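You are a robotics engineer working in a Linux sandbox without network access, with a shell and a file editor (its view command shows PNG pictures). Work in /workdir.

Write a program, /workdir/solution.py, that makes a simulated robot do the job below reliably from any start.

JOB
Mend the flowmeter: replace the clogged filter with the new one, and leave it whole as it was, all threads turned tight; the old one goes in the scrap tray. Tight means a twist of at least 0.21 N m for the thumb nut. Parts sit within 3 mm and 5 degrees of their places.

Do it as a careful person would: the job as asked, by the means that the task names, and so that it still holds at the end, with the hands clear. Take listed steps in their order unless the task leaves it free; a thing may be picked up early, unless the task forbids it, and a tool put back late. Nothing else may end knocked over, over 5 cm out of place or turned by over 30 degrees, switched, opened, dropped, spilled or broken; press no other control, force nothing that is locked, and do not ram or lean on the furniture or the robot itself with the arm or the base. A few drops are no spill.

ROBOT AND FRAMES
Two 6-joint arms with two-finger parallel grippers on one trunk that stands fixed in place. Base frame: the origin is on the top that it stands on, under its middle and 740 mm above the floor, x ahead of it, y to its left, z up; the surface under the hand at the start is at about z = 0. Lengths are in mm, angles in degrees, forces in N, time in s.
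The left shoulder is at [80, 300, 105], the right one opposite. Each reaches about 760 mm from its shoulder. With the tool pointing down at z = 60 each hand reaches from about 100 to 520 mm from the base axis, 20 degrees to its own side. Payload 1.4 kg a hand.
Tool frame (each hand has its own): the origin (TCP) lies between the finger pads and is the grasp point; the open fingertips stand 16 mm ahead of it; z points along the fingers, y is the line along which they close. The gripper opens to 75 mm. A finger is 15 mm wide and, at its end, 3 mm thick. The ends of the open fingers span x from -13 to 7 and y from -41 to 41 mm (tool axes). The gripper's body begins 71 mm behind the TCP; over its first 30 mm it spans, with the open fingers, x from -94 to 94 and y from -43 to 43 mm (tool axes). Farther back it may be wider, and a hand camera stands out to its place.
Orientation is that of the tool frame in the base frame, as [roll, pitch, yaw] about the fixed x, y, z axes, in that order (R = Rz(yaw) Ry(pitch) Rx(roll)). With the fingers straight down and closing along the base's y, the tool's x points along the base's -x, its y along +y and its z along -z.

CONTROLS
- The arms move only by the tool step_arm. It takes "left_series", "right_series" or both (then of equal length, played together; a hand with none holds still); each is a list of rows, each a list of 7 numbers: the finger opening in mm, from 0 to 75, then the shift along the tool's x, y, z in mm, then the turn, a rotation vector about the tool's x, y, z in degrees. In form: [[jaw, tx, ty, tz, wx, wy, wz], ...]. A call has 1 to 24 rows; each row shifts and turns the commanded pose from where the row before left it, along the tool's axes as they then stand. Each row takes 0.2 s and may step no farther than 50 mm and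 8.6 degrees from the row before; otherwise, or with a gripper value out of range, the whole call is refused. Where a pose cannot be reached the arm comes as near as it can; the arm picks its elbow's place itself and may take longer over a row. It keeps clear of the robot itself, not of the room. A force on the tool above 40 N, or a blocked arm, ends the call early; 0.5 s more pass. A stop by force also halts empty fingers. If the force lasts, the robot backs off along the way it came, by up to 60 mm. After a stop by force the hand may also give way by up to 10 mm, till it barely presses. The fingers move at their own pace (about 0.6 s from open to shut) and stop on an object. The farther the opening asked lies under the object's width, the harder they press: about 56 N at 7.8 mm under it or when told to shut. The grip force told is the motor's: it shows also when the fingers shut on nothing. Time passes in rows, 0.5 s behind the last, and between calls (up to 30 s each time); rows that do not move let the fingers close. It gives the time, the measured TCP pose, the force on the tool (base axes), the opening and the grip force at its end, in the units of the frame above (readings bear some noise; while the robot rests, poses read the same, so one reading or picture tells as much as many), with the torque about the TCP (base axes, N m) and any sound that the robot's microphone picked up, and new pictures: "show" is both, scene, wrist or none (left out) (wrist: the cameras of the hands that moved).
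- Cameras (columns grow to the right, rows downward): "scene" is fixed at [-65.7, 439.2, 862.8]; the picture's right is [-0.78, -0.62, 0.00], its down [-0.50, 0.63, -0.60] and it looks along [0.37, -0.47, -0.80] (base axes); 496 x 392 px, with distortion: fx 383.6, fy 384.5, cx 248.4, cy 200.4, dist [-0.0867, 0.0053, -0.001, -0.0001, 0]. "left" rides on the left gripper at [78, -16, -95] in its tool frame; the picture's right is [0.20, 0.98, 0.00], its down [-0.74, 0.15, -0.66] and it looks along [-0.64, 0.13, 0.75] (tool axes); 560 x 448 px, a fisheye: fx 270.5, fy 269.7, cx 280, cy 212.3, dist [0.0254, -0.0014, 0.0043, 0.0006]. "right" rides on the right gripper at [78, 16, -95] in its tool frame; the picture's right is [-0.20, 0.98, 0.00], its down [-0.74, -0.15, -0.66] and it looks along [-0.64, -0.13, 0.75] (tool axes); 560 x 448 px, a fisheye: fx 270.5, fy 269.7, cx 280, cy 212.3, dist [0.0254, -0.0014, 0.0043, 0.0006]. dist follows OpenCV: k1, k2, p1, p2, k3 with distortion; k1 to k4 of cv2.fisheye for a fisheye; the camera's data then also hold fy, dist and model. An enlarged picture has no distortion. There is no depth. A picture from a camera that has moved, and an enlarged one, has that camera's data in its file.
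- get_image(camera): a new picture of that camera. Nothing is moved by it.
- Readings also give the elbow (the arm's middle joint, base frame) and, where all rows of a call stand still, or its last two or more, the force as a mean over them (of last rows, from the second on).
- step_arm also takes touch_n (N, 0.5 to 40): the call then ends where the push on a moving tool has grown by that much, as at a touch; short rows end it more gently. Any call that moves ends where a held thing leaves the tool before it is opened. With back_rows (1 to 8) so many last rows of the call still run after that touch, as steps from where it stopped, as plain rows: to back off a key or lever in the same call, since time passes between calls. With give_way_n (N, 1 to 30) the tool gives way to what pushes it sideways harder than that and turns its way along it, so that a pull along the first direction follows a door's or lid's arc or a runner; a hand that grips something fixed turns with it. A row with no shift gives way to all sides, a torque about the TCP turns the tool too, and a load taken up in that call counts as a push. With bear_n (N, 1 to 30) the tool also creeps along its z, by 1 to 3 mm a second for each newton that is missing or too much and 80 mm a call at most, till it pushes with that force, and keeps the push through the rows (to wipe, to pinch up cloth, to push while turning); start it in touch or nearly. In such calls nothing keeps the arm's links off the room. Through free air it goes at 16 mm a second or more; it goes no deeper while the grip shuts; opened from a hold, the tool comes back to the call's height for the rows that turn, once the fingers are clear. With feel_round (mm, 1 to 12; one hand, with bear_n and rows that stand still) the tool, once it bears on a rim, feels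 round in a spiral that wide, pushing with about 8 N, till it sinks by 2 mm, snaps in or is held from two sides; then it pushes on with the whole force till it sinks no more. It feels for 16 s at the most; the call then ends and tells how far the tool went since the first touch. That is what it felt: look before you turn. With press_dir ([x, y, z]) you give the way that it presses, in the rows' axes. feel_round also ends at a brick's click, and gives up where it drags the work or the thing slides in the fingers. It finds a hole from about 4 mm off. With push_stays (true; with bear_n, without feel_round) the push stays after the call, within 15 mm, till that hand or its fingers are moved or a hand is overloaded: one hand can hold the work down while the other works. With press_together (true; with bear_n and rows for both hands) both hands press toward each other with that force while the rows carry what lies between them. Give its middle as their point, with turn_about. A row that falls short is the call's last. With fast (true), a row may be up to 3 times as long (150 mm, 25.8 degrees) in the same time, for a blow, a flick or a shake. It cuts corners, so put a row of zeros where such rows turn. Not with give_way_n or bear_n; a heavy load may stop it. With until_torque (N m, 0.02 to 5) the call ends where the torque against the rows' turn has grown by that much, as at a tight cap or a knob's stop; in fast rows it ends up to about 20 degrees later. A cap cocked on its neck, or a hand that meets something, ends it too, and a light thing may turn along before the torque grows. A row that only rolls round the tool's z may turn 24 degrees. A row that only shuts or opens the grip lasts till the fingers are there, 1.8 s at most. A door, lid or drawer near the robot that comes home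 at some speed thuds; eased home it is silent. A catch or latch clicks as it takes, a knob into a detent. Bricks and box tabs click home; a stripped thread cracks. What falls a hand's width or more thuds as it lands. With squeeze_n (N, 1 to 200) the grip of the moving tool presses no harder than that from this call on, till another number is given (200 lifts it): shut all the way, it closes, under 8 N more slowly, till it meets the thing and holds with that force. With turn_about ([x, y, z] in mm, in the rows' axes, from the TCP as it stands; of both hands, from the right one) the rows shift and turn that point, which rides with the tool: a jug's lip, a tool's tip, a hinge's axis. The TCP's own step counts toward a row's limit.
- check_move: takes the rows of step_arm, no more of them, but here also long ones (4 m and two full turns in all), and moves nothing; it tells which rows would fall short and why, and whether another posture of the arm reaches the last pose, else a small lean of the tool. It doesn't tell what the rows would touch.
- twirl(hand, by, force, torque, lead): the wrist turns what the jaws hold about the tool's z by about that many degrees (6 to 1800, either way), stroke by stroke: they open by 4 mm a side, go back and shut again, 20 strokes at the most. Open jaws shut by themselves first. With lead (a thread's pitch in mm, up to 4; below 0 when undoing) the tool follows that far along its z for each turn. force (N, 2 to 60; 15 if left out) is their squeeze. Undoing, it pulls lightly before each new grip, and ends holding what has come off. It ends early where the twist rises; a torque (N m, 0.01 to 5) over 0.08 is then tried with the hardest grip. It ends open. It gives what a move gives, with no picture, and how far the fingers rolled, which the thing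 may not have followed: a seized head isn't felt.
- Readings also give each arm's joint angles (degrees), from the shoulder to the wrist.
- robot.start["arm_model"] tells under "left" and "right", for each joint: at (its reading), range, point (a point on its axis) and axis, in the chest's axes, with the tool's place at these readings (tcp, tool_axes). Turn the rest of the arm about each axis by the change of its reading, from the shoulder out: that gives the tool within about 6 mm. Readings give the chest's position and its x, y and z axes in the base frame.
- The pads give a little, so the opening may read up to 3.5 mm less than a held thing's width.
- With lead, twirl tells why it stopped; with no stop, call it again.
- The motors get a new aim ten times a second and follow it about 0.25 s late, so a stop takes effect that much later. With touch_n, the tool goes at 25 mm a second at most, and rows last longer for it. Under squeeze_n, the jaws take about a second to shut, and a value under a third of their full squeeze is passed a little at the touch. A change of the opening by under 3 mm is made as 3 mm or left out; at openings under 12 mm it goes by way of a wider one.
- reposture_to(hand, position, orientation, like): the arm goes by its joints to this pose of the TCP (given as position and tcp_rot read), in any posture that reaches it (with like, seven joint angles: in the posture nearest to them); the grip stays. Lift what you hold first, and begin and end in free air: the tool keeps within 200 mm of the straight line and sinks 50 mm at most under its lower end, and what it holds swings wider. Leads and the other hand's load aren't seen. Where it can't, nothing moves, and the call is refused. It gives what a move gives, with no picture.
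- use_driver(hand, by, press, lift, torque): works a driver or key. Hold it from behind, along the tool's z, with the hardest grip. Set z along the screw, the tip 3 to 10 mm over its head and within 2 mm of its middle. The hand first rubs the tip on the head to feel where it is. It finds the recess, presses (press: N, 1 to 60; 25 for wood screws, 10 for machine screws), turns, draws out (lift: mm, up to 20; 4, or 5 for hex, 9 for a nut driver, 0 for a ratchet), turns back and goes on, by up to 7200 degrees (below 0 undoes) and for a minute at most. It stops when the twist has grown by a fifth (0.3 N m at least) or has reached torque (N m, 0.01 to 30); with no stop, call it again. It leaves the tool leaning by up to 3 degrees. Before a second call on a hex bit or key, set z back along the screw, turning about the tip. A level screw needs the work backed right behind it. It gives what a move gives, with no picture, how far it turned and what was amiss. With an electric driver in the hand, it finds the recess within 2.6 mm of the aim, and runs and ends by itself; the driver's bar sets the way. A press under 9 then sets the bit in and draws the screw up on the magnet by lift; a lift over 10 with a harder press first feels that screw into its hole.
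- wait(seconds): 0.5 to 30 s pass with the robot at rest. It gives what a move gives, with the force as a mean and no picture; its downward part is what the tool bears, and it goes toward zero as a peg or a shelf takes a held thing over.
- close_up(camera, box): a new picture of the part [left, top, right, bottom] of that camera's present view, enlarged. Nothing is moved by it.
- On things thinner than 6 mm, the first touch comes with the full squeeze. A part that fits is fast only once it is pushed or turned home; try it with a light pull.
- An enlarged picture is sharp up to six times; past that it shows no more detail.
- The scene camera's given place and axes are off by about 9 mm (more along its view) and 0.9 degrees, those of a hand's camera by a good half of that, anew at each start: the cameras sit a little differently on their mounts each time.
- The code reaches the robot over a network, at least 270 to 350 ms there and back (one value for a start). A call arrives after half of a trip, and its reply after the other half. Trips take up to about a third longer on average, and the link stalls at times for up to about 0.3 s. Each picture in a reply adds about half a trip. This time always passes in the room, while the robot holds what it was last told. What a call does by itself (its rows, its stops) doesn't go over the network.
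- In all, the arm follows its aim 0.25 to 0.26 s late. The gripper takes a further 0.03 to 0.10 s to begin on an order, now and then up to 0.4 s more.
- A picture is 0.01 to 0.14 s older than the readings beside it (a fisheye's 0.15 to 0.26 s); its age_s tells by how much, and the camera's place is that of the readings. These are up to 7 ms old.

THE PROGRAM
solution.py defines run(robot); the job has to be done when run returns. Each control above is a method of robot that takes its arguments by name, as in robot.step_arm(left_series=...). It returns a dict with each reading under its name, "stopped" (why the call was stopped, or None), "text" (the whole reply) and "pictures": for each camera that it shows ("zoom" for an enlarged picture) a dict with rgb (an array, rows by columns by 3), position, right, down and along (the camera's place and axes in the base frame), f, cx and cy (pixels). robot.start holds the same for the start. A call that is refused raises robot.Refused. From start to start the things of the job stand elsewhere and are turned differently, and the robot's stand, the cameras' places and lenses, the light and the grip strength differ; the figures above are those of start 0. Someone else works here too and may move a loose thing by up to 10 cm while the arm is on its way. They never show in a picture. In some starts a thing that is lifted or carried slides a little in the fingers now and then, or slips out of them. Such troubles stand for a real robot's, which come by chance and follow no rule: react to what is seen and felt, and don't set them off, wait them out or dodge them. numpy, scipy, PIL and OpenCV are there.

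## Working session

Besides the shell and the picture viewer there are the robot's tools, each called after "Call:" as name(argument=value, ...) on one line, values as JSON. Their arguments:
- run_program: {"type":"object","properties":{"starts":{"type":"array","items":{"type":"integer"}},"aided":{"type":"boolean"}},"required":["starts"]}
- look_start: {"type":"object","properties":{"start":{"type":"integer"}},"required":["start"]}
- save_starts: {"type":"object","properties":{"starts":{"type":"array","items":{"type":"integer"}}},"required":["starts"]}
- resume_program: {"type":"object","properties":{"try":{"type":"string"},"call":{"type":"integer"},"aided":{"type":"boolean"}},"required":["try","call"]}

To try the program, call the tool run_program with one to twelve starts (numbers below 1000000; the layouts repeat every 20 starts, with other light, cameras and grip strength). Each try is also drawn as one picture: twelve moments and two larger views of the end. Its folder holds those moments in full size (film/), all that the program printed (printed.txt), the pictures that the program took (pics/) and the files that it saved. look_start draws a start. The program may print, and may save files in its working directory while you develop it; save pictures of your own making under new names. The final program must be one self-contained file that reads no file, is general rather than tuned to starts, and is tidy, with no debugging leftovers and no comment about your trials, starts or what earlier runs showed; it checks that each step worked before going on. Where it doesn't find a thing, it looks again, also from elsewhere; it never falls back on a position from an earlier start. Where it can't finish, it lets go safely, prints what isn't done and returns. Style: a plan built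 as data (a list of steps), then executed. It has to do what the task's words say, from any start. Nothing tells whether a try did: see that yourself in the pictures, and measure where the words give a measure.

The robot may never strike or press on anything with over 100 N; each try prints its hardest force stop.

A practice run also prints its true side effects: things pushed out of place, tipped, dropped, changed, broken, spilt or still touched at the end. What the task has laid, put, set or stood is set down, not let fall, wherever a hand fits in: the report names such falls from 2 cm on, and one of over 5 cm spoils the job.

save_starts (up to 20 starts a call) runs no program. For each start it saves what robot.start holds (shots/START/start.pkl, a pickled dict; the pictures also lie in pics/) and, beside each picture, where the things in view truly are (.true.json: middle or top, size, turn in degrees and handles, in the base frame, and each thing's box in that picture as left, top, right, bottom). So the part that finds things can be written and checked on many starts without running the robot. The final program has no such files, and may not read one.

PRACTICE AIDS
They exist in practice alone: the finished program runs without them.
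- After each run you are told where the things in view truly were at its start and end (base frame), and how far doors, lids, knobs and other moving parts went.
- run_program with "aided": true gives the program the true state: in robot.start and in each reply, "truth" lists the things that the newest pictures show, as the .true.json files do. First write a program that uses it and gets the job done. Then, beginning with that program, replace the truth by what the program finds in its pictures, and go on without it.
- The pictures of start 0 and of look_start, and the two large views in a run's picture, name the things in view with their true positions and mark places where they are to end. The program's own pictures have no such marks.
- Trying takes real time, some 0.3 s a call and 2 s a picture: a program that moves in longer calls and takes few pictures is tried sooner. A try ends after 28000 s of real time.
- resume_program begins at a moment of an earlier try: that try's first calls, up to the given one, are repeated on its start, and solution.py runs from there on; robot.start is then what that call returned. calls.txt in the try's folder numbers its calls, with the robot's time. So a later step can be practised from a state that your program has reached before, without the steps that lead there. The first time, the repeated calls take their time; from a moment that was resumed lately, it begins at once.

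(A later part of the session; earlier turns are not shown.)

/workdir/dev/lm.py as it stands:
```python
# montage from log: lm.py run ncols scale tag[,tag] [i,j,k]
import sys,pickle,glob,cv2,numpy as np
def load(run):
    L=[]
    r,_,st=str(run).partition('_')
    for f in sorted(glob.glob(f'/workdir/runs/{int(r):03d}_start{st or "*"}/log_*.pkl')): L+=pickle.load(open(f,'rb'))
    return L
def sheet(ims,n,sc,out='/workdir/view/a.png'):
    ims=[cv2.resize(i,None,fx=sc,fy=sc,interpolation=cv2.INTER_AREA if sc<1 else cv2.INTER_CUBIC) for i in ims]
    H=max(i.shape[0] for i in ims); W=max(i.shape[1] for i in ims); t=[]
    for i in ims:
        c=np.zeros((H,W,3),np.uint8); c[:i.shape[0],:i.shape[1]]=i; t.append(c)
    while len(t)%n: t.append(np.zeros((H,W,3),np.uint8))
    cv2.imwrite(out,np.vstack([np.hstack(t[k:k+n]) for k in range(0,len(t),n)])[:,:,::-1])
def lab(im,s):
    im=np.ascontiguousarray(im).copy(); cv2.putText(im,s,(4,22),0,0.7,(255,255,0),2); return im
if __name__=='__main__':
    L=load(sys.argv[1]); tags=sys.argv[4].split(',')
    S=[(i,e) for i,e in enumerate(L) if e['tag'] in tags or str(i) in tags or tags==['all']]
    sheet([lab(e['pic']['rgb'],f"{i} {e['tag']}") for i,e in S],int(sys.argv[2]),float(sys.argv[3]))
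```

```bash
cd /workdir && sed -n 1300,1751p solution.py
```

```text
        """A place near a part where a hand has room to swing along the x axis."""
        left, right = (GRID - hand.foot[:2, 3] for hand in self.hands)
        away = np.where((length(left) < length(right))[..., None], left, right)
        across, cost = unit(away) @ rz(-TIPPING_SWING)[:2, :2], length(GRID - part.pose[:2, 3]) + length(GRID) / 2
        cost[(abs(length(away) - 292) > 72) | (away @ self.posts.pose[:2, 0] < 40)] = np.inf
        cell = self.bare_place(part, cost, 58, 90 * across)
        return frame(TABLE[cell], rz(bearing(across[cell])))


# ---------------------------------------------------------------- the job

NUDGES = [(0, 0, 0), (0, 0, 0), (0.8, 0.8, 1.5), (-0.8, -0.8, -1.5)]  # x, y, yaw
TIGHT = 0.32  # N m beyond the arm's own friction, with a reserve over the 0.21 N m asked for
BACKLASH = 8  # of each stroke, lost in the soft joints


class Job(Workplace):
    # -- carrying

    def let_go(self, part):
        hand = self.hand
        hand.held = None
        hand.grip(part.gap)
        hand.rise(part.height - part.grip_height + HEADROOM + 4)
        if abs(hand.lag).max() > 1.2:
            hand.synchronise()

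    def take(self, part, goal, entry, keep_yaw):
        """Lifts a part in a grip that also suits its goal. Returns the goal, turned to suit the grip."""
        lying, yaw = part.posture == LYING, bearing(part.pose[:, 0])
        lift = 10 + max(part.seat[2] + part.entry - part.pose[2, 3], 0) * part.over_seat
        ends = [(apply(pose, [0, 0, part.grip_height]), (0, up), leaning(pose))
                for pose, up in ((part.pose, lift), (goal, entry + 10))]

        def misfit(before, after):
            return wrapped(bearing(goal[:, 0]) - yaw - after + before, 180 if lying else 360) * keep_yaw

        def grips(hand):
            solids = self.solids(part)
            before, after = (hand.heading_to(tips) + SWINGS for tips, *_ in ends)
            for tilt in TILTS:
                taking, giving = (self.room(hand, tips, tilt, part.gap, solids, *rest) for tips, *rest in ends)
                least = np.minimum(taking[:, None], giving)
                worth = np.minimum(least, 8) - (abs(SWINGS)[:, None] + abs(SWINGS)) / 90 - abs(tilt - 15) / 15
                worth -= self.overreach(ends[0][0], before, tilt)[:, None] / 8
                worth[(least < 1.5) | (abs(misfit(before[:, None], after)) > 2.6)] = -np.inf
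                worth[lying & (abs(wrapped(before - yaw, 180)) > 8)] = -np.inf
                for i, j in enumerate(worth.argmax(1)):
                    if worth[i, j] > -np.inf and (i % 3 == 0 or worth[i, j] == worth.max()):
                        poses = [reach_pose(tips, heading, tilt, slope)
                                 for (tips, _, slope), heading in zip(ends, (before[i], after[j]))]
                        yield worth[i, j], poses, (tilt, before[i], after[j])

        tilt, before, after = self.best(grips, 2)
        self.lift(part, before, tilt, lift)
        return frame(goal[:3, 3], rz(bearing(goal[:, 0]) if keep_yaw and not lying else yaw + after - before))

    def fetch(self, part, goal, entry, keep_yaw):
        """Takes a part for a goal. If no hand reaches both ends, it is handed over by way of the table."""
        for hands in (self.hands, self.hands[:1], self.hands[1:]):
            with suppress(OutOfReach):
                return self.take(part, goal, entry, keep_yaw)
            with suppress(OutOfReach):
                self.put(self.take(part, self.free_spot(part, *hands), 0, False), 0)
                self.locate(part)
        self.make_room(part)
        raise OutOfReach(f"neither hand can take the {part.name} to its goal")

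    def make_room(self, part):
        """Moves away the parts that stand on the table close by a part."""
        for other in self.standing(part, self.tray):
            close = length(other.pose[:3, 3] - part.pose[:3, 3]) < other.radius + part.radius + 45
            if close and other.seat and length(other.pose[:2, 3]) > 110 and not self.in_tray(other):
                self.locate(other)
                self.put(self.take(other, self.free_spot(other), 0, False), 0)

    def lift(self, part, heading, tilt, rise):
        def grip_at(pose, height):
            return reach_pose(apply(pose, [0, 0, height]), heading, tilt, leaning(pose))

        hand = self.hand
        hand.grip(part.gap)
        self.travel(hand.eased(grip_at(part.pose, part.height + HEADROOM + 2)))
        if length(part.pose[:2, 3]) < 120:
            self.look_at_meter()
        if not self.sight(part, hand, part.pose) and self.visible(part, hand, hand.pose) > 40:
            raise Failed(f"the {part.name} is no longer where it was")
        pose = grip_at(part.pose, part.grip_height)
        hand.ease_down(pose, part.pose[:3, 2])
        hand.grip(0, part.squeeze)
        if abs(hand.sense("finger_gap") - part.width + 1.5) > 3.5:
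            raise Failed(f"the fingers did not close on the {part.name}")
        hold, height = inverse(hand.pose) @ part.pose, hand.pose[2, 3]
        hold[1, 3] = 0
        if part.leans and part.over_seat:
            pose = grip_at(level(part.pose), part.grip_height + part.radius * length(part.pose[:2, 2]) - 5)
        hand.slide(raised(pose, 11), 4)
        if part.over_seat and hand.pose[2, 3] < height + 2.5:
            hand.slide(pose)
            raise Failed(f"the {part.name} does not come off")
        part.fixed = part.fallen = False
        hand.held, hand.hold, hand.origin = part, hold, level(part.pose)
        for step in np.linspace(11, rise + 3, int(rise / 15) + 2)[1:]:
            hand.slide(raised(pose, step), 5, learn=0.7)

    def press_down(self, pose, height, near):
        """Goes on down with a light push until the tool stops. Returns its height over a pose."""
        hand, push = self.hand, 7
        while height > -6:
            hand.slide(raised(pose, height - (push if height > near else 5)), 3)
            last, height = height, hand.pose[2, 3] - pose[2, 3]
            if last - height < 2:
                if height < near or push > 7:
                    break
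                push = 11
        return height

    def put(self, goal, entry):
        """Sets the held part down at its goal; where it meets a rim, it is lifted and tried again."""
        hand, part = self.hand, self.hand.held
        self.check_hold()
        self.travel(hand.eased(raised(goal @ inverse(hand.hold), entry + HEADROOM + 2)))
        lag, near = hand.lag, min(0.6 * entry, 4) if entry else 3.5 + length(goal[:2, 3]) / 100
        for x, y, yaw in NUDGES:
            if length(goal[:2, 3]) < 120:
                self.look_at_meter()
            self.check_hold()
            pose = goal @ frame([x, y, 0], rz(yaw)) @ inverse(hand.hold)
            hand.ease_down(raised(pose, entry + 4))
            height = self.press_down(pose, entry + 4, near)
            if height < near:
                hand.slide(raised(pose, height - 1))
                part.pose = level(hand.pose @ hand.hold)
                return self.let_go(part)
            hand.lag = lag
            hand.slide(raised(pose, entry + HEADROOM + 8), 5)
        raise Failed(f"the {part.name} does not go down to its place")

    def lies_at(self, part, goal, within):
        """Looks whether a part is at a place; if it is not, finds out where it is."""
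        if length(goal[:2, 3]) < 120 and length(self.hand.pose[:2, 3]) < 150:
            self.look_at_meter()
        if part.unsure or not (self.sight(part, self.hand, part.pose) and part.is_at(goal[:3, 3], within)):
            self.locate(part)
        return part.is_at(goal[:3, 3], within)

    def check_place(self, part, goal, within):
        posture = part.posture
        if not self.lies_at(part, goal, within) or part.posture != posture:
            raise Failed(f"the {part.name} is not in its place")

    def set_aside(self, part, goal):
        self.put(self.fetch(part, goal, 0, False), 0)
        self.check_place(part, goal, 8)

    def tip_over(self, part, site):
        """Gives a tumbled part a quarter turn toward upright, swinging the tool along the site's x axis."""
        heading, foot_first = bearing(site[:, 0]), part.posture == INVERTED or part.pose[:, 0] @ site[:, 0] > 0
        tilts = TIPPING_TILTS[::1 if foot_first else -1]
        poses = [reach_pose(apply(site, [0, 0, part.grip_height]), heading, tilt) for tilt in tilts]
        self.best(lambda hand: [(1, poses, None)] if min(map(hand.margin, poses)) > 0 else [], 1)
        part.pose = frame(part.pose[:3, 3], rz(heading if foot_first else heading + 180))
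        self.lift(part, heading, tilts[0], 20)
        hand, middle = self.hand, frame([0, 0, part.height / 2], ry(-90))
        part.assume(part.posture - 90)
        hand.hold = hand.hold @ middle @ frame([0, 0, -part.height / 2])
        self.check_hold()
        hand.origin = frame(site[:3, 3] + [0, 0, 2], (poses[1] @ hand.hold)[:3, :3])
        self.put(hand.origin, 0)
        part.unsure = part.posture == UPRIGHT

    def stand_up(self, part):
        """Sets a part on its foot again if it has tumbled."""
        site = None
        for _ in range(6):
            if part.posture == UPRIGHT:
                return
            site = self.tipping_site(part) if site is None else site
            askew = part.posture == LYING and abs(part.pose[:, 1] @ site[:, 0]) > 0.25
            if askew or length(part.pose[:2, 3] - site[:2, 3]) > 15:
                self.put(self.fetch(part, site, 0, part.posture == LYING), 0)
            else:
                self.tip_over(part, site)
            self.locate(part)
        raise Failed(f"the {part.name} does not stand up")

    def park(self, nut):
        if nut.over_seat or not self.lies_at(nut, nut.bay, 8) or nut.posture != UPRIGHT:
            self.stand_up(nut)
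            self.set_aside(nut, nut.bay)

    def clear_meter(self):
        """Makes sure that the nuts that wait on the meter are out of the way."""
        for nut in self.nuts:
            if length(nut.pose[:2, 3]) < 120:
                self.park(nut)

    def take_off(self, part):
        goal = self.free_spot(part)
        self.locate(part)
        if length(part.pose[:2, 3]) < 150:
            if not part.fallen:
                self.clear_meter()
            self.set_aside(part, goal)

    def install(self, part):
        """Lets a part down into its seat."""
        goal = frame(part.seat)
        self.locate(part)
        self.stand_up(part)
        if part.fallen or not part.is_at(part.seat):
            self.put(self.fetch(part, goal, part.entry, part.keep_yaw), part.entry)
            self.check_place(part, goal, 2.5)

    def stack(self, part, below=None):
        """Fits a part into the meter, once the one below it is seen in its place."""
        if not part.is_at(part.seat):
            if length(part.pose[:2, 3]) < 150 and part.fallen:
                self.take_off(part)
            if below:
                self.install(below)
            self.clear_meter()
        self.install(part)
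        if part is self.nozzle:
            part.pose, part.fixed = frame(part.seat), True

    def scrap(self, part):
        self.locate(self.tray)
        self.locate(part)
        if part.fallen or not self.in_tray(part):
            if not part.fallen:
                self.clear_meter()
            part.fallen = False
            goal = self.fetch(part, raised(self.tray.pose, TRAY_FLOOR), 40, False)
            self.locate(self.tray)
            self.put(frame([*self.tray.pose[:2, 3], TRAY_FLOOR], goal[:3, :3]), 0)
            self.locate(self.tray)
            self.locate(part)
        if not self.in_tray(part):
            raise Failed(f"the {part.name} is not in the tray")

    def in_tray(self, part):
        x, y, _ = apply(inverse(self.tray.pose), part.pose[:3, 3])
        return abs(x) < 70 and abs(y) < 55 and part.pose[2, 3] < 22

    # -- threads

    def take_stance(self, nut, direction):
        """Puts the open fingers round a nut where they have the longest stroke. Returns that stroke."""
        nut.fixed, nut.pose[:2, 3] = False, nut.seat[:2]
        tips = apply(nut.pose, [0, 0, nut.grip_height])
        low = np.r_[tips[:2], LUG_TOP + nut.grip_height]

        def strokes(hand):
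            for tilt in TILTS:
                free = self.room(hand, low, tilt, nut.width + 8, self.solids(nut), (0, 20)) > 3
                bounds = np.flatnonzero(np.diff(np.r_[0, free, 0])).reshape(-1, 2) - [0, 1]
                for first, last in hand.heading_to(tips) + SWINGS[bounds]:
                    spare = max(last - first - 160, 0) / 2
                    if last - first >= 25:
                        worth = last - first - 2 * spare - abs(tilt - 20) / 10 + 5 * min(tilt, 0)
                        headings = np.linspace(first + spare, last - spare, 5)[::direction]
                        poses = [reach_pose(low, heading, tilt) for heading in headings]
                        yield worth, poses, (tilt, *headings[[0, -1]])

        tilt, start, end = self.best(strokes, 60)
        hand, pose = self.hand, reach_pose(tips, start, tilt)
        hand.grip(nut.width + 10)
        self.travel(hand.eased(raised(pose, 32)))
        self.look_at_meter()
        hand.ease_down(pose)
        return tilt, start, end

    def arc(self, nut, tilt, start, end, step):
        """The poses of the hand as it swings round a nut."""
        tips = apply(nut.pose, [0, 0, nut.grip_height])
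        headings = np.linspace(start, end, int(abs(end - start) / step) + 2)[1:]
        return [reach_pose(tips, heading, tilt) for heading in headings]

    def swing_back(self, nut, stance):
        """Lets go of a nut in mid-stroke and returns to the stroke's start."""
        hand, (tilt, start, end) = self.hand, stance
        heading = (start + end) / 2 + wrapped(bearing(hand.pose[:, 1]) - 90 - (start + end) / 2)
        hand.slide(reach_pose(apply(nut.pose, [0, 0, nut.grip_height]), heading, tilt))
        hand.grip(nut.width + 8)
        hand.move(self.arc(nut, tilt, heading, start, 15))

    def spin(self, nut, stance, turns, squeeze):
        """Turns a nut along its thread, stroke by stroke. On the way down it ends where the fingers slip."""
        hand, (tilt, start, end) = self.hand, stance
        shut, opened, gain = nut.width - 10, nut.width + 8, (abs(end - start) - BACKLASH) / 360
        for _ in range(int(np.ceil(turns / gain))):
            here = hand.command - hand.lag
            nut.pose[2, 3] = np.clip(nut.pose[2, 3] + PITCH * gain * np.sign(end - start), LUG_TOP, THREAD_TOP)
            forth = hand.rows(self.arc(nut, tilt, start, end, 22), shut, 60, 25)
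            there = forth[-1][1]
            back = hand.rows(self.arc(nut, tilt, end, start, 22), opened, 60, 25, there)
            stroke = [(shut, here), *forth, (shut, there), (opened, there), *back]
            stopped = hand.play(stroke, 0.2, fast=True, squeeze_n=squeeze)
            if stopped and SLIPPED not in stopped:
                raise Failed(f"the {hand.side} arm was stopped: {stopped}")
            if stopped:
                self.swing_back(nut, stance)
                if end < start:
                    return

    def tighten(self, nut, stance):
        """Makes one slow stroke with a hard grip. Tells whether the nut held against it."""
        hand, (tilt, start, end) = self.hand, stance
        heading, twists = start - 8, [0]
        hand.move(self.arc(nut, tilt, start, heading, 4), learn=0)
        friction = max(hand.sense("torque")[2], 0)
        hand.grip(0, 50)
        while not (tight := max(twists) > 1.6 * TIGHT or np.sum(np.array(twists) > TIGHT) > 2) and heading > end:
            heading, last = heading - (7 if twists[-1] < 0.12 else 4), heading
            hand.move(self.arc(nut, tilt, last, heading, 8), learn=0)
            twists.append(hand.sense("torque")[2] - friction)
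        self.swing_back(nut, stance)
        return tight

    def remove_nut(self, nut):
        nut.fixed, nut.bay = False, frame([*polar(68, bearing(nut.seat) + 60), DISC_TOP])
        if length(nut.bay[:2, 3] - self.nearer_hand().foot[:2, 3]) < 175:
            nut.bay = self.free_spot(nut)
        self.locate(nut)
        if nut.over_seat:
            self.spin(nut, self.take_stance(nut, 1), (THREAD_TOP - nut.pose[2, 3]) / PITCH + 0.8, 60)
            self.let_go(nut)
            self.locate(nut)
        self.park(nut)

    def screw_on(self, nut):
        self.locate(nut)
        if not nut.over_seat or nut.posture != UPRIGHT or nut.leans or nut.fallen:
            self.install(nut)
        stance = self.take_stance(nut, -1)
        self.spin(nut, stance, (nut.pose[2, 3] - LUG_TOP) / PITCH + 0.6, 25)
        tight = any(self.tighten(nut, stance) for _ in range(3))
        self.let_go(nut)
        self.check_place(nut, frame([*nut.seat[:2], LUG_TOP]), 2)
        if not tight:
            raise Failed(f"the {nut.name} is not tight yet")
        nut.pose, nut.fixed = frame([*nut.seat[:2], LUG_TOP]), True

    # -- beginning and end

    def raise_hands(self):
        for hand in self.hands:
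            self.hand = hand
            hand.rise(max(180 - hand.pose[2, 3], 0))
            hand.synchronise()
            self.rest()

    def find_meter(self):
        """Moves the world frame to the meter."""
        for camera in self.viewpoints():
            if (seen := self.spot_meter(camera)) is not None:
                meter = level(inverse(camera.view) @ seen)
                meter[2, 3] = 0
                self.scene.mount = seen if camera is self.scene else self.scene.mount @ meter
                return self.move_robot(inverse(meter), self.hands)
        raise Failed("the flowmeter is not to be seen")

    def find(self, part):
        if not any(self.spot(part, camera) for camera in self.viewpoints()):
            raise Failed(f"the {part.name} is not to be seen")

    def calibrate(self):
        hand = self.nearer_hand()
        self.use(hand)
        shift = hand.foot[:2, 3] - apply(self.posts.pose, FOOT[hand.side])[:2]
        self.move_robot(frame([*shift, 0]), self.usable_hands()[1:])

    def recover(self, trouble):
        """Empties the hand and gets it clear after a step has failed."""
        hand, part = self.hand, self.hand.held
        if isinstance(trouble, Lost):
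            part.pose, hand.held = level(hand.pose @ hand.hold), None
            below, _ = from_above(self.solids(part), part.pose[None, :2, 3])
            part.pose[2, 3] = part.seat[2] if part.over_seat else below[0]
            part.unsure = part.fallen = True
            for nut in self.nuts:
                nut.unsure |= not nut.over_seat and length(nut.pose[:2, 3] - part.pose[:2, 3]) < part.radius + 90
        elif part:
            return self.put(hand.origin, part.entry * (length(hand.origin[:2, 3] - part.seat[:2]) < 6))
        elif hand.sense("grasp_force") > 5:
            hand.grip(min(hand.sense("finger_gap") + 12, 75))
        hand.rise(40)
        hand.synchronise()
        hand.grip(75)
        if part:
            self.locate(part)

    def drop_out(self):
        """Sets down what the hand still holds, straight below it."""
        hand = self.hand
        hand.play(hand.rows(line(hand.aim, raised(hand.aim, -(hand.pose @ hand.hold)[2, 3] - 5)), hand.jaw), touch_n=6)
        self.let_go(hand.held)


# ---------------------------------------------------------------- the plan

ATTEMPTS = 6


def plan(job):
    """The steps, each as (what it does, action, its arguments...)."""
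    return [("raise the hands", job.raise_hands),
            ("find the flowmeter", job.find_meter),
            ("calibrate the nearer arm", job.calibrate),
            *((f"find the {part.name}", job.find, part) for part in (job.new_filter, job.tray)),
            *((f"take off {nut.name}", job.remove_nut, nut) for nut in job.nuts),
            *((f"take off the {part.name}", job.take_off, part) for part in (job.nozzle, job.straightener)),
            ("put the clogged filter in the scrap tray", job.scrap, job.old_filter),
            ("fit the new filter", job.stack, job.new_filter),
            ("fit the flow straightener", job.stack, job.straightener, job.new_filter),
            ("fit the inlet nozzle", job.stack, job.nozzle, job.straightener),
            *((f"screw {nut.name} on tight", job.screw_on, nut) for nut in job.nuts),
            ("take the hand away", job.rest)]


def attempt(job, action, *arguments):
    """Runs an action. Returns what went wrong, if anything did."""
    try:
        action(*arguments)
    except (Failed, job.hand.robot.Refused, ValueError) as trouble:
        print(f"Trouble: {trouble}")
        return trouble
    return None


def execute(job, steps):
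    """Runs the steps in order, each until it has worked. Returns those that are not done."""
    for index, (_, *step) in enumerate(steps):
        for _ in range(ATTEMPTS):
            trouble = attempt(job, *step)
            if trouble is None:
                break
            for _ in range(2):
                trouble = trouble and attempt(job, job.recover, trouble)
            if job.hand.held:
                attempt(job, job.drop_out)
        else:
            attempt(job, job.rest)
            return steps[index:]
    return []


def run(robot):
    job = Job(robot)
    undone = execute(job, plan(job))
    print("Not done: " + "; ".join(step[0] for step in undone) if undone else "The flowmeter is mended.")
```

```bash
cd /workdir && head -5 runs/050_start334/calls.txt | cut -c1-200; awk '{print}' runs/050_start334/calls.txt | cut -c1-110 | sed -n 700,860p; ls runs/050_start334/pics | head -10; cat dev/sol_go.py; cat dev/v.py | head -80
```

```text
1 1.6 s step_arm
2 2.6 s reposture_to
3 3.0 s check_move
4 6.7 s step_arm
5 8.4 s step_arm
700 1062.1 s step_arm
701 1066.0 s step_arm
702 1070.0 s step_arm
703 1073.8 s step_arm
704 1077.6 s step_arm
705 1081.6 s step_arm
706 1085.4 s step_arm
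707 1089.4 s step_arm
708 1093.4 s step_arm
709 1094.5 s step_arm
710 1095.8 s step_arm
711 1096.8 s check_move
712 1097.3 s check_move
713 1098.5 s step_arm
714 1099.8 s step_arm
715 1101.3 s wait
716 1101.6 s get_image
717 1102.3 s close_up
718 1105.1 s check_move
719 1106.1 s step_arm
720 1106.7 s check_move
721 1107.8 s step_arm
722 1110.3 s step_arm
723 1111.8 s wait
724 1112.2 s get_image
725 1112.9 s close_up
726 1114.7 s step_arm
727 1115.8 s step_arm
728 1116.9 s step_arm
729 1118.8 s step_arm
730 1120.2 s step_arm
731 1121.6 s step_arm
732 1123.1 s step_arm
733 1124.6 s wait
734 1125.0 s close_up
735 1125.8 s check_move
736 1126.9 s step_arm
737 1129.6 s step_arm
738 1131.1 s wait
739 1131.5 s get_image
740 1132.1 s close_up
741 1133.6 s step_arm
742 1134.6 s step_arm
743 1135.8 s step_arm
744 1136.8 s step_arm
745 1138.1 s step_arm
746 1139.3 s step_arm
747 1140.4 s step_arm
748 1141.7 s step_arm
749 1143.0 s step_arm
750 1144.4 s wait
751 1144.8 s get_image
752 1145.5 s close_up
753 1146.5 s check_move
754 1148.2 s step_arm
755 1152.8 s step_arm
756 1153.2 s get_image
757 1154.1 s check_move
758 1154.5 s check_move
759 1159.7 s step_arm
760 1161.1 s wait
761 1161.5 s get_image
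762 1162.2 s close_up
763 1162.9 s get_image
764 1163.5 s close_up
765 1164.2 s get_image
766 1164.9 s close_up
767 1166.2 s check_move
768 1166.6 s check_move
769 1168.9 s step_arm
770 1170.4 s wait
771 1170.9 s get_image
772 1171.6 s close_up
773 1172.3 s get_image
774 1173.0 s close_up
775 1174.2 s check_move
776 1175.9 s step_arm
777 1179.4 s step_arm
778 1180.9 s wait
779 1181.3 s get_image
780 1181.9 s close_up
781 1184.1 s check_move
782 1185.3 s step_arm
783 1187.1 s step_arm
784 1188.8 s step_arm
785 1190.2 s wait
786 1190.6 s get_image
787 1191.3 s close_up
788 1193.3 s step_arm
789 1194.4 s step_arm
790 1195.5 s step_arm
791 1197.5 s step_arm
792 1199.0 s step_arm
793 1200.4 s step_arm
794 1202.0 s step_arm
795 1203.6 s step_arm
796 1205.2 s step_arm
797 1206.7 s step_arm
798 1208.1 s wait
799 1208.5 s close_up
800 1209.5 s check_move
801 1210.6 s step_arm
802 1214.7 s step_arm
803 1216.2 s wait
804 1216.6 s close_up
805 1218.3 s step_arm
806 1219.3 s step_arm
807 1220.5 s step_arm
808 1221.6 s step_arm
809 1222.7 s step_arm
810 1223.9 s step_arm
811 1225.2 s step_arm
812 1226.3 s step_arm
813 1227.6 s step_arm
814 1229.2 s step_arm
815 1230.7 s wait
816 1231.1 s close_up
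817 1232.2 s check_move
818 1233.2 s step_arm
819 1239.0 s step_arm
820 1240.4 s step_arm
821 1240.8 s get_image
822 1241.5 s check_move
823 1246.7 s step_arm
824 1248.2 s wait
825 1248.5 s get_image
826 1249.2 s get_image
827 1250.3 s check_move
828 1252.8 s step_arm
829 1254.3 s wait
830 1254.7 s get_image
831 1255.3 s close_up
832 1256.1 s get_image
833 1256.8 s close_up
834 1257.5 s get_image
835 1258.1 s close_up
836 1258.8 s get_image
837 1259.4 s close_up
838 1262.1 s step_arm
839 1264.2 s step_arm
840 1265.7 s wait
841 1266.0 s get_image
842 1266.7 s close_up
843 1268.8 s step_arm
844 1269.9 s step_arm
845 1271.0 s step_arm
846 1272.1 s step_arm
847 1274.0 s step_arm
848 1275.5 s step_arm
849 1276.5 s step_arm
850 1277.9 s step_arm
851 1279.3 s wait
852 1279.7 s close_up
853 1284.5 s step_arm
854 1286.0 s wait
855 1286.4 s close_up
856 1287.9 s step_arm
857 1289.0 s step_arm
858 1290.0 s step_arm
859 1291.5 s step_arm
860 1292.8 s step_arm
000_left.json
000_left.png
000_right.json
000_right.png
000_scene.json
000_scene.png
013_scene.json
013_scene.png
014_zoom.json
014_zoom.png
import sys; sys.path.insert(0,'/workdir/dev')
from w import *
def run(robot): go(robot)
# viewing helpers: python3 dev/v.py shots RUN ncols scale tags | fits RUN ncols scale i,j,k
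import sys,pickle,glob; sys.path.insert(0,'/workdir/dev')
from main import *
from lm import sheet,lab
np.set_printoptions(precision=2,suppress=True,linewidth=200)
Block.shaded=False; Block.__getattr__=lambda s,n: s.faces[:,2]<0.9 if n=='walls' else object.__getattribute__(s,n)
def rundir(run):
    r,_,st=str(run).partition('_'); return sorted(glob.glob(f'/workdir/runs/{int(r):03d}_start{st or "*"}'))[0]
def pic(d):
    p=Picture.__new__(Picture); p.__dict__.update(d); p.rgb=(cv2.imdecode(p.rgb,1) if p.rgb.ndim<3 else p.rgb).astype(np.float32); return p
def shots(run): return [{**e,'pic':pic(e['pic'])} for e in pickle.load(open(rundir(run)+'/shots.pkl','rb'))]
def fits(run): return pickle.load(open(rundir(run)+'/fits.pkl','rb'))
def P16(u): return tuple(int(round(x*16)) for x in u)
def overlay(p,solids,pose,others,im=None):
    im=np.ascontiguousarray(p.rgb.astype(np.uint8)) if im is None else im
    o=Outline(p,solids,pose,others)
    if len(o.points)>1:
        e,seen=o.errors(2.5); good=seen&(abs(e)<np.sqrt(max(p.focal[0]/270,1)))
        for u,s,g in zip(o.pixels,seen,good): cv2.circle(im,P16(u),20,(0,255,0) if g else (255,0,0) if s else (255,0,255),-1,cv2.LINE_AA,4)
    return im
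def ring(p,view,r,z,at=(0,0),im=None,col=(255,0,0),n=48):
    im=np.ascontiguousarray(p.rgb.astype(np.uint8)) if im is None else im
    for u in p.project(apply(view,[[*(np.array(at)+polar(r,a)),z] for a in np.linspace(0,360,n,endpoint=False)])): cv2.circle(im,P16(u),12,col,-1,cv2.LINE_AA,4)
    return im
if __name__=='__main__':
    what,run,n,sc,tags=sys.argv[1:6]; tags=tags.split(',')
    if what=='shots': sheet([lab(e['pic'].rgb.astype(np.uint8),f"{i} {e['tag']}") for i,e in enumerate(shots(run)) if e['tag'] in tags or str(i) in tags or tags==['all']],int(n),float(sc))
    else: sheet([lab(overlay(pic(e['pic']),e['solids'],e['fit'].pose,e['others']),"%d %s %.2f"%(i,e['who'],e['fit'].share)) for i,e in enumerate(fits(run)) if str(i) in tags or e['who'] in tags],int(n),float(sc))
```

```bash
cd /workdir; cat dev/dbg.py | head -80; cat dev/mont.py; cat dev/sum.py
```

```text
from vis import *
def draw(pic,bodies,sc=1,d=None,col=(255,0,255),im=None):
    if im is None: im=cv2.resize(pic.img.astype(np.uint8),None,fx=sc,fy=sc,interpolation=cv2.INTER_CUBIC)
    P=lambda u:tuple(int(round(x*16)) for x in (u+.5)*sc-.5)
    for solids,T in bodies:
        eye=inv(T)[:3,3]
        for b in solids:
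            X,_=b.outline(eye,5*max(np.linalg.norm(eye),60)/pic.f[0]/sc)
            if not len(X): continue
            Y=apply(T,X); uv=pic.project(Y); k=pic.inside(uv)&(Y[:,2]>0)
            if not k.any(): continue
            dep,_=cast(bodies,pic.rays(uv[k]))
            for u in uv[k][dep>np.linalg.norm(Y[k],axis=1)-2.5]: cv2.circle(im,P(u),8,col,-1,cv2.LINE_AA,4)
    if d:
        for u,n,e,ok,g in zip(d['uv'],d['n'],d['e'],d['ok'],d['good']):
            cv2.circle(im,P(u+n*e*ok),16,(0,255,0) if g else (255,0,0) if ok else (0,0,255),-1,cv2.LINE_AA,4)
    return im
def dots(pic,T,X,im,sc=1,col=(255,0,0)):
    for u in pic.project(apply(T,np.array(X,float))): cv2.circle(im,tuple(int(round(x*16)) for x in (u+.5)*sc-.5),12,col,-1,cv2.LINE_AA,4)
    return im
def ring(r,z,at=(0,0),n=60):
    a=np.linspace(0,2*np.pi,n,endpoint=False); return np.c_[at[0]+r*np.cos(a),at[1]+r*np.sin(a),np.full(n,z)]
import sys,cv2,numpy as np,os
out=sys.argv[1]; n=int(sys.argv[2]); fs=sys.argv[3:]
ims=[cv2.imread(f) for f in fs]
H=max(i.shape[0] for i in ims); W=max(i.shape[1] for i in ims)
t=[]
for f,i in zip(fs,ims):
    c=np.zeros((H,W,3),np.uint8); c[:i.shape[0],:i.shape[1]]=i
    cv2.putText(c,os.path.basename(f)[:-4],(4,16),0,0.5,(0,255,255),1); t.append(c)
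while len(t)%n: t.append(np.zeros((H,W,3),np.uint8))
cv2.imwrite(out,np.vstack([np.hstack(t[k:k+n]) for k in range(0,len(t),n)]))
# python3 dev/sum.py RUN : odd lines of the traces
import sys,glob,re
for d in sorted(glob.glob(f'/workdir/runs/{int(sys.argv[1]):03d}_start{sys.argv[2] if len(sys.argv)>2 else "*"}')):
    L=open(d+'/trace.txt').read().split('\n'); print('#####',d.split('/')[-1],L[-2].strip()[:70]); step=''; tz=[]; fs={}; last=''
    for l in L:
        if 'MARK' in l: step=re.search(r'\((\w+)',l)[1]+' c'+re.search(r'call (\d+)',l)[1]
        elif '!!' in l or ('EXC' in l and l.split('(',1)[-1]!=last):
            last=l.split('(',1)[-1]
            if 'left the tool' in l and int(step.split()[0])>=14 and 'EXC' not in l: tz.append('S')
            else: print(' ',step,re.sub(' +',' ',l)[:150])
        elif 'move tz' in l: tz.append(l.split('tz ')[1].split()[0])
        elif 'tighten' in l: tz.append('|')
        elif ' False ' in l: k=step.split()[0]+':'+l.split()[1][:5]; fs[k]=fs.get(k,0)+1
    E=[max(abs(float(x)) for x in m[1].split()) for l in L if (m:=re.search(r'err\[([^\]]*)\]',l)) and 'tray' not in l]
    print('  unseen',fs,'err>2.5:',sum(e>2.5 for e in E),'of',len(E)); print('  tz',' '.join(tz)[:400])
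```

```bash
cd /workdir && cat dev/w.py; ls runs/050_start334/pics/*.png | sed 's#.*/##' | awk -F_ '$1+0>=870 && $1+0<=960' | tr '\n' ' '; sed -n 860,910p runs/050_start334/calls.txt | tr '\n' ';'
```

```text
# dev wrapper: logging, truth, state saving
import sys,pickle,time,functools
import main as M
from main import *
np.set_printoptions(precision=1,suppress=True,linewidth=200)
T00=time.time(); LOG=[]; OUT=open('trace.txt','w'); S=dict(calls=0,t=0,truth={},job=None,meter=None,depth=0)
def say(*a): print('%6.1f'%S['t'],' '*S['depth'],*a,file=OUT,flush=True)
class Spy:
    def __init__(s,robot): s.r=robot; s.start=robot.start; s.Refused=robot.Refused
    def __getattr__(s,n):
        f=getattr(s.r,n)
        def g(**kw):
            r=f(**kw); S['calls']+=1; S['t']=r.get('time_s',S['t'])
            if r.get('truth'): S['now']=r['truth']
            if r.get('stopped') or 'out of reach' in r['text']: say('!!',n,r['stopped'],[l for l in r['text'].split('\n') if not l.startswith(('right_','left_','chest','time'))])
            elif 'sound' in r['text'] or 'heard' in r['text']: say('!!',[l for l in r['text'].split('\n') if not l.startswith(('right_','left_','chest','time'))])
            return r
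        return g
def truth(part):
    if S['meter'] is None or 'now' not in S: return None
    L=[t for t in S['now'] if part.name.startswith(t['name']) and 'centre' in t]
    if not L: return None
    return L
def versus(part,pose):
    L=truth(part)
    if not L: return ''
    c=apply(pose,[17 if 'nozzle' in part.name else 0,0,20 if 'tray' in part.name else part.height/2])
    t=min(L,key=lambda t:length(np.array(t['centre'])-S['meter']-c))
    return 'err%s yaw %s tilt %s'%(c-(np.array(t['centre'])-S['meter']),t['yaw']+90,t['tilt'])
_fit=M.fit
def fit(picture,solids,guess,others,known,search):
    r=_fit(picture,solids,guess,others,known,search)
    LOG.append(dict(t=S['t'],pic={**picture.__dict__,'rgb':cv2.imencode('.jpg',picture.rgb.astype(np.uint8),[1,95])[1]},solids=solids,guess=guess,others=others,known=known,search=search,fit=r,who=sys._getframe(1).f_code.co_name))
    S['fit']='#%d share %.2f n %d'%(len(LOG)-1,r.share,r.count); return r
M.fit=fit
def hook(cls,name,after=None):
    f=getattr(cls,name)
    def g(self,*a,**k):
        if not after: say(name,*[x.name for x in a if isinstance(x,Part)]); S['depth']+=1
        S['fit']=''; old=self.hand.pose if cls is Job else None
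        try: r=f(self,*a,**k)
        except Exception as e: say('EXC',name,repr(e)); raise
        finally:
            if not after: S['depth']-=1
        o=after and after(self,r,old,*a)
        if o: say(name,*o)
        return r
    setattr(cls,name,g)
def d6(T): v=untwist(T); return np.r_[v[:3],np.degrees(v[3:])]
hook(Job,'look_at_meter',lambda j,r,old:(r,S['fit'],d6(inverse(old)@j.hand.pose)))
hook(Job,'sight',lambda j,r,old,p,c,*a:(p.name,c.name,r,S['fit'],'P%d'%p.posture,*((p.pose[:3,3],'%.1f'%bearing(p.pose[:,0]),versus(p,p.pose)) if r else ())))
hook(Job,'check_hold',lambda j,r,old,*a:(r,S['fit'],(j.hand.pose@j.hand.hold)[:3,3],'lean %.1f'%lean(j.hand.pose@j.hand.hold),'yaw %.1f'%bearing((j.hand.pose@j.hand.hold)[:,0]),'hold',j.hand.hold[:3,3],versus(j.hand.held,j.hand.pose@j.hand.hold)))
hook(Job,'best',lambda j,r,old,*a:(j.hand.side,r and np.hstack([x for x in r if np.ndim(x)<2])))
hook(Job,'spot_meter',lambda j,r,old,c:(c.name,r is not None,S['fit']))
hook(Job,'move_robot',lambda j,r,old,*a:(inverse(j.posts.pose)[:3,3],'%.1f'%bearing(inverse(j.posts.pose)[:,0]),S['meter']))
hook(Hand,'allows',lambda h,r,old,*a:('no',) if not r else None)
for n in ('free_spot','tipping_site'): hook(Job,n,lambda j,r,old,*a:(r[:3,3],bearing(r[:,0]).round()))
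hook(Job,'travel',lambda j,r,old,g,*a:(j.hand.side,apply(g,FINGERTIPS),'off',j.hand.pose[:3,3]-g[:3,3],'lag',j.hand.lag))
hook(Hand,'ease_down',lambda h,r,old,p,*a:(apply(p,FINGERTIPS),'off',h.pose[:3,3]-p[:3,3]))
hook(Hand,'slide',lambda h,r,old,p,*a:(apply(p,FINGERTIPS),'off',h.pose[:3,3]-p[:3,3],'F',h.sense('wrist_force')) if sys._getframe(2).f_code.co_name!='ease_down' else None)
hook(Hand,'move',lambda h,r,old,p,*a:('tz',h.sense('torque')[2],'gap',h.sense('finger_gap'),'yawlag %.1f'%wrapped(bearing(h.pose[:,1])-bearing(p[-1][:,1])),'off',h.pose[:3,3]-p[-1][:3,3],'F',h.sense('wrist_force')) if sys._getframe(2).f_code.co_name=='tighten' else None)
hook(Hand,'grip',lambda h,r,old,*a:(a,h.sense('finger_gap'),h.sense('grasp_force')))
hook(Hand,'synchronise',lambda h,r,old,*a:(h.lag,))
hook(Hand,'calibrate_mount',lambda h,r,old,*a:(r,S['fit']))
for n in 'locate use take_stance spin take put let_go tighten spot recover drop_out lies_at swing_back tip_over stand_up'.split(): hook(Job,n)
def cams(job): return job.hands+[job.scene]
def mark(job,tag):
    rb=job.scene.robot
    for h in cams(job): h.robot=None
    pickle.dump((job,S['calls'],S['meter'],tag),open(f"state_{S['calls']}.pkl",'wb'))
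    for h in cams(job): h.robot=rb
    say('== MARK',tag,'call',S['calls'],'rt %.0f'%(time.time()-T00))
def finish(): pickle.dump(LOG,open('fits.pkl','wb'))
def go(robot,resume=None,last=None,extra=None):
    rb=Spy(robot); first=0
    if resume:
        job,S['calls'],S['meter'],(first,_)=pickle.load(open(f'/workdir/runs/{resume[0]}/state_{resume[1]}.pkl','rb'))
        for h in cams(job): h.robot=rb
        fresh=Job(rb)
        for a,b in zip(job.parts+job.hands,fresh.parts+fresh.hands):
            for k,v in b.__dict__.items():
                if k not in a.__dict__ or k in ('shape','waist','squeeze','marks','face'): a.__dict__[k]=v
            if isinstance(a,Part): a.assume(a.posture)
    else:
        tr={t['name']:t for t in robot.start.get('truth') or []}
        if 'inlet nozzle' in tr: S['meter']=((np.array(tr['inlet nozzle']['centre'])-[17,0,93])/10).round()*10
        job=Job(rb)
    try:
        steps=plan(job)
        for i in range(first,last or len(steps)):
            mark(job,(i,steps[i][0]))
            if execute(job,steps[i:i+1]): print('NOT DONE',steps[i][0]); break
        else: mark(job,(last,'end')); print('done t=%.0f'%S['t'])
        if extra: extra(job)
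    finally: finish()
    return job
PICS=[]
def shot(job,tag,around=None,radius=60):
    h=job.hand; p=h.picture(around,radius)
    PICS.append(dict(tag=tag,pic={**p.__dict__,'rgb':p.rgb.astype(np.uint8)},view=h.view,mount=h.mount,gap=h.sense('finger_gap'),truth=S.get('now'),meter=S['meter'],hold=h.hold)); pickle.dump(PICS,open('shots.pkl','wb'))
def tour(job,tag,at,radius,views=((0,10,45),(60,25,35),(-60,25,35),(0,40,20))):
    h=job.hand; at=np.array(at,float)
    for swing,tilt,up in views:
        job.travel(h.eased(reach_pose(at+[0,0,up+radius/2],h.heading_to(at)+swing,tilt)))
        if length(at[:2])<120: job.look_at_meter()
        shot(job,tag,at,radius)
_pat=Picture.pattern
def pattern(p,pts): r=_pat(p,pts); say('pattern %.3f'%r); return r
Picture.pattern=pattern
def views(job,part,tag):
    job.locate(part); h=job.hand; solids=job.solids()
    tips=apply(part.pose,[0,0,part.height+30]); n=0
    for swing,tilt in ((0,10),(60,25),(-60,-10),(0,40),(-50,25),(70,-20)):
        pose=reach_pose(tips,h.heading_to(tips)+swing,tilt)
        if h.margin(pose)<3 or clearance(apply(pose,hand_points(h.jaw)),solids)<10 or not job.approachable(pose): continue
        job.travel(pose); shot(job,(part.name,tag,swing,tilt),apply(part.pose,[0,0,part.height/2]),part.radius+part.height/2+9); PICS[-1].update(pose=part.pose,others=job.bodies(h,part))
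    shot(job,(part.name,tag,'whole')); PICS[-1].update(pose=part.pose,others=job.bodies(h,part))
    job.rest(); c=job.scene
    for p in (c.picture(),c.picture(apply(part.pose,[0,0,part.height/2]),part.radius+part.height/2+30)):
        PICS.append(dict(tag=(part.name,tag,'scene'),pic={**p.__dict__,'rgb':p.rgb.astype(np.uint8)},view=c.view,pose=part.pose,others=job.bodies(c,part),truth=S.get('now'),meter=S['meter']))
    pickle.dump(PICS,open('shots.pkl','wb'))
    job.locate(part)
def inject(robot,odds,most=3):
    """dev only: lets held parts fall in mid-carry"""
    rng=np.random.default_rng(int(abs(robot.start['left_position'][0]*977+robot.start['right_position'][1]*131))+int(time.time())%1000); left=[most]; _t=Job.travel
    def travel(j,goal):
        h=j.hand; names=[f.f_code.co_name for f in (sys._getframe(k) for k in range(1,7))]
        if h.held and left[0] and 'recover' not in names and 'tip_over' not in names and rng.random()<odds.get(h.held.name.split()[1],0):
            left[0]-=1; P=line(h.aim,goal,10); P=P[rng.integers(len(P))].copy(); tip=apply(P,FINGERTIPS); tip[2]=rng.uniform(150,170) if length(tip[:2])<190 else rng.uniform(90,130)
            _t(j,h.eased(reach_pose(tip,h.heading_to(tip)+rng.choice([-70,70]),rng.choice([-35,50]))))
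            say('!! INJECTED DROP',h.held.name,(h.pose@h.hold)[:3,3],'lean %d'%lean(h.pose@h.hold)); w=h.held.width
            h.play([(w+14,h.command-h.lag)]); h.grip(0)
        _t(j,goal)
    Job.travel=travel
def inject2(robot,odds,most=3,seed=0):
    """dev only: lets held parts fall at a random row of their real way"""
    rng=np.random.default_rng(int(abs(robot.start['left_position'][0]*977+robot.start['right_position'][1]*131))+seed); left=[most]; _t=Job.travel; _r=Hand.run; due=[None]
    def travel(j,goal):
        h=j.hand; names=[f.f_code.co_name for f in (sys._getframe(k) for k in range(1,7))]
        if h.held and left[0] and 'recover' not in names and 'tip_over' not in names and rng.random()<odds.get(h.held.name.split()[1],0):
            due[0]=rng.uniform(0,1); left[0]-=1
        try: _t(j,goal)
        finally: due[0]=None
    def run(h,steps,learn=0.0,**kw):
        if due[0] is not None and h.held:
            rise=sys._getframe(2).f_code.co_name=='rise'; u=due[0]
            if not rise or u<0.25:
                k=int(len(steps)*(u*4 if rise else max(u-0.25,0)/0.75 if u>=0.25 else u)); due[0]=None; w=h.held.width
                P=h.model(steps[k][1])@h.hold; say('!! INJECTED DROP',h.held.name,P[:3,3],'lean %d'%lean(P),'row',k,'of',len(steps))
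                h.play(steps[:k]+[(min(w+12,75),a) for _,a in steps[k:k+2]]+[(min(w+12,75),steps[k:k+2][-1][1])]); h.grip(0)
        return _r(h,steps,learn,**kw)
    Job.travel=travel; Hand.run=run
870_left.png 871_zoom.png 875_left.png 876_zoom.png 886_zoom.png 889_zoom.png 899_zoom.png 904_zoom.png 908_left.png 909_zoom.png 910_left.png 911_zoom.png 912_left.png 913_zoom.png 914_left.png 915_zoom.png 919_left.png 920_zoom.png 932_zoom.png 933_zoom.png 936_zoom.png 951_zoom.png 954_zoom.png 955_zoom.png 960_left.png 860 1292.8 s step_arm;861 1293.9 s step_arm;862 1295.1 s step_arm;863 1296.7 s step_arm;864 1298.1 s wait;865 1298.5 s close_up;866 1300.9 s step_arm;867 1306.7 s step_arm;868 1308.7 s step_arm;869 1310.2 s wait;870 1310.5 s close_up;871 1315.2 s step_arm;872 1316.7 s wait;873 1317.1 s get_image;874 1317.7 s close_up;875 1318.5 s get_image;876 1319.1 s close_up;877 1319.8 s get_image;878 1320.4 s close_up;879 1321.1 s get_image;880 1321.7 s close_up;881 1324.4 s step_arm;882 1329.1 s step_arm;883 1330.5 s wait;884 1330.9 s get_image;885 1331.5 s close_up;886 1333.5 s step_arm;887 1334.7 s step_arm;888 1335.8 s step_arm;889 1336.8 s step_arm;890 1338.9 s step_arm;891 1340.4 s step_arm;892 1341.5 s step_arm;893 1342.8 s step_arm;894 1344.4 s step_arm;895 1348.1 s step_arm;896 1349.6 s wait;897 1350.0 s close_up;898 1350.8 s close_up;899 1353.1 s step_arm;900 1354.6 s wait;901 1355.0 s close_up;902 1356.5 s step_arm;903 1357.7 s step_arm;904 1358.8 s step_arm;905 1359.9 s step_arm;906 1361.0 s step_arm;907 1362.1 s step_arm;908 1363.3 s step_arm;909 1364.4 s step_arm;910 1365.7 s step_arm;
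```

```bash
cd /workdir && P=runs/050_start334/pics; ls $P/*.png | sed 's#.*/##' | sort -n | awk -F_ '$1+0>=930 && $1+0<=1060' | tr '\n' ' '; F=$(ls $P/*.png | sed 's#.*/##' | sort -n | awk -F_ '$1+0>=954 && $1+0<=1010' | head -20 | sed "s#^#$P/#"); python3 dev/mont.py view/a.png 5 $F; python3 -c "
import cv2;i=cv2.imread('view/a.png');print(i.shape);cv2.imwrite('view/a.png',cv2.resize(i,None,fx=1800/i.shape[1],fy=1800/i.shape[1],interpolation=cv2.INTER_AREA))"
```

```text
932_zoom.png 933_zoom.png 936_zoom.png 951_zoom.png 954_zoom.png 955_zoom.png 960_left.png 961_zoom.png 962_left.png 963_zoom.png 964_left.png 965_zoom.png 970_zoom.png 971_left.png 972_zoom.png 977_zoom.png 978_left.png 979_zoom.png 984_zoom.png 985_left.png 986_zoom.png 990_scene.png 991_zoom.png 992_zoom.png 993_zoom.png 997_left.png 998_zoom.png 999_zoom.png 1000_scene.png 1001_zoom.png 1005_left.png 1006_zoom.png 1007_scene.png 1008_zoom.png 1009_zoom.png 1010_zoom.png 1014_left.png 1015_zoom.png 1016_scene.png 1017_zoom.png 1018_zoom.png 1019_zoom.png 1023_left.png 1024_zoom.png 1025_scene.png 1026_zoom.png 1027_zoom.png 1028_zoom.png 1032_left.png 1033_zoom.png 1034_scene.png 1035_zoom.png 1036_zoom.png 1037_zoom.png 1043_right.png 1044_zoom.png 1045_scene.png 1046_zoom.png 1047_zoom.png 1048_zoom.png 1052_right.png 1053_scene.png 1054_zoom.png 1055_zoom.png 1056_zoom.png 1060_right.png (2240, 2800, 3)
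```

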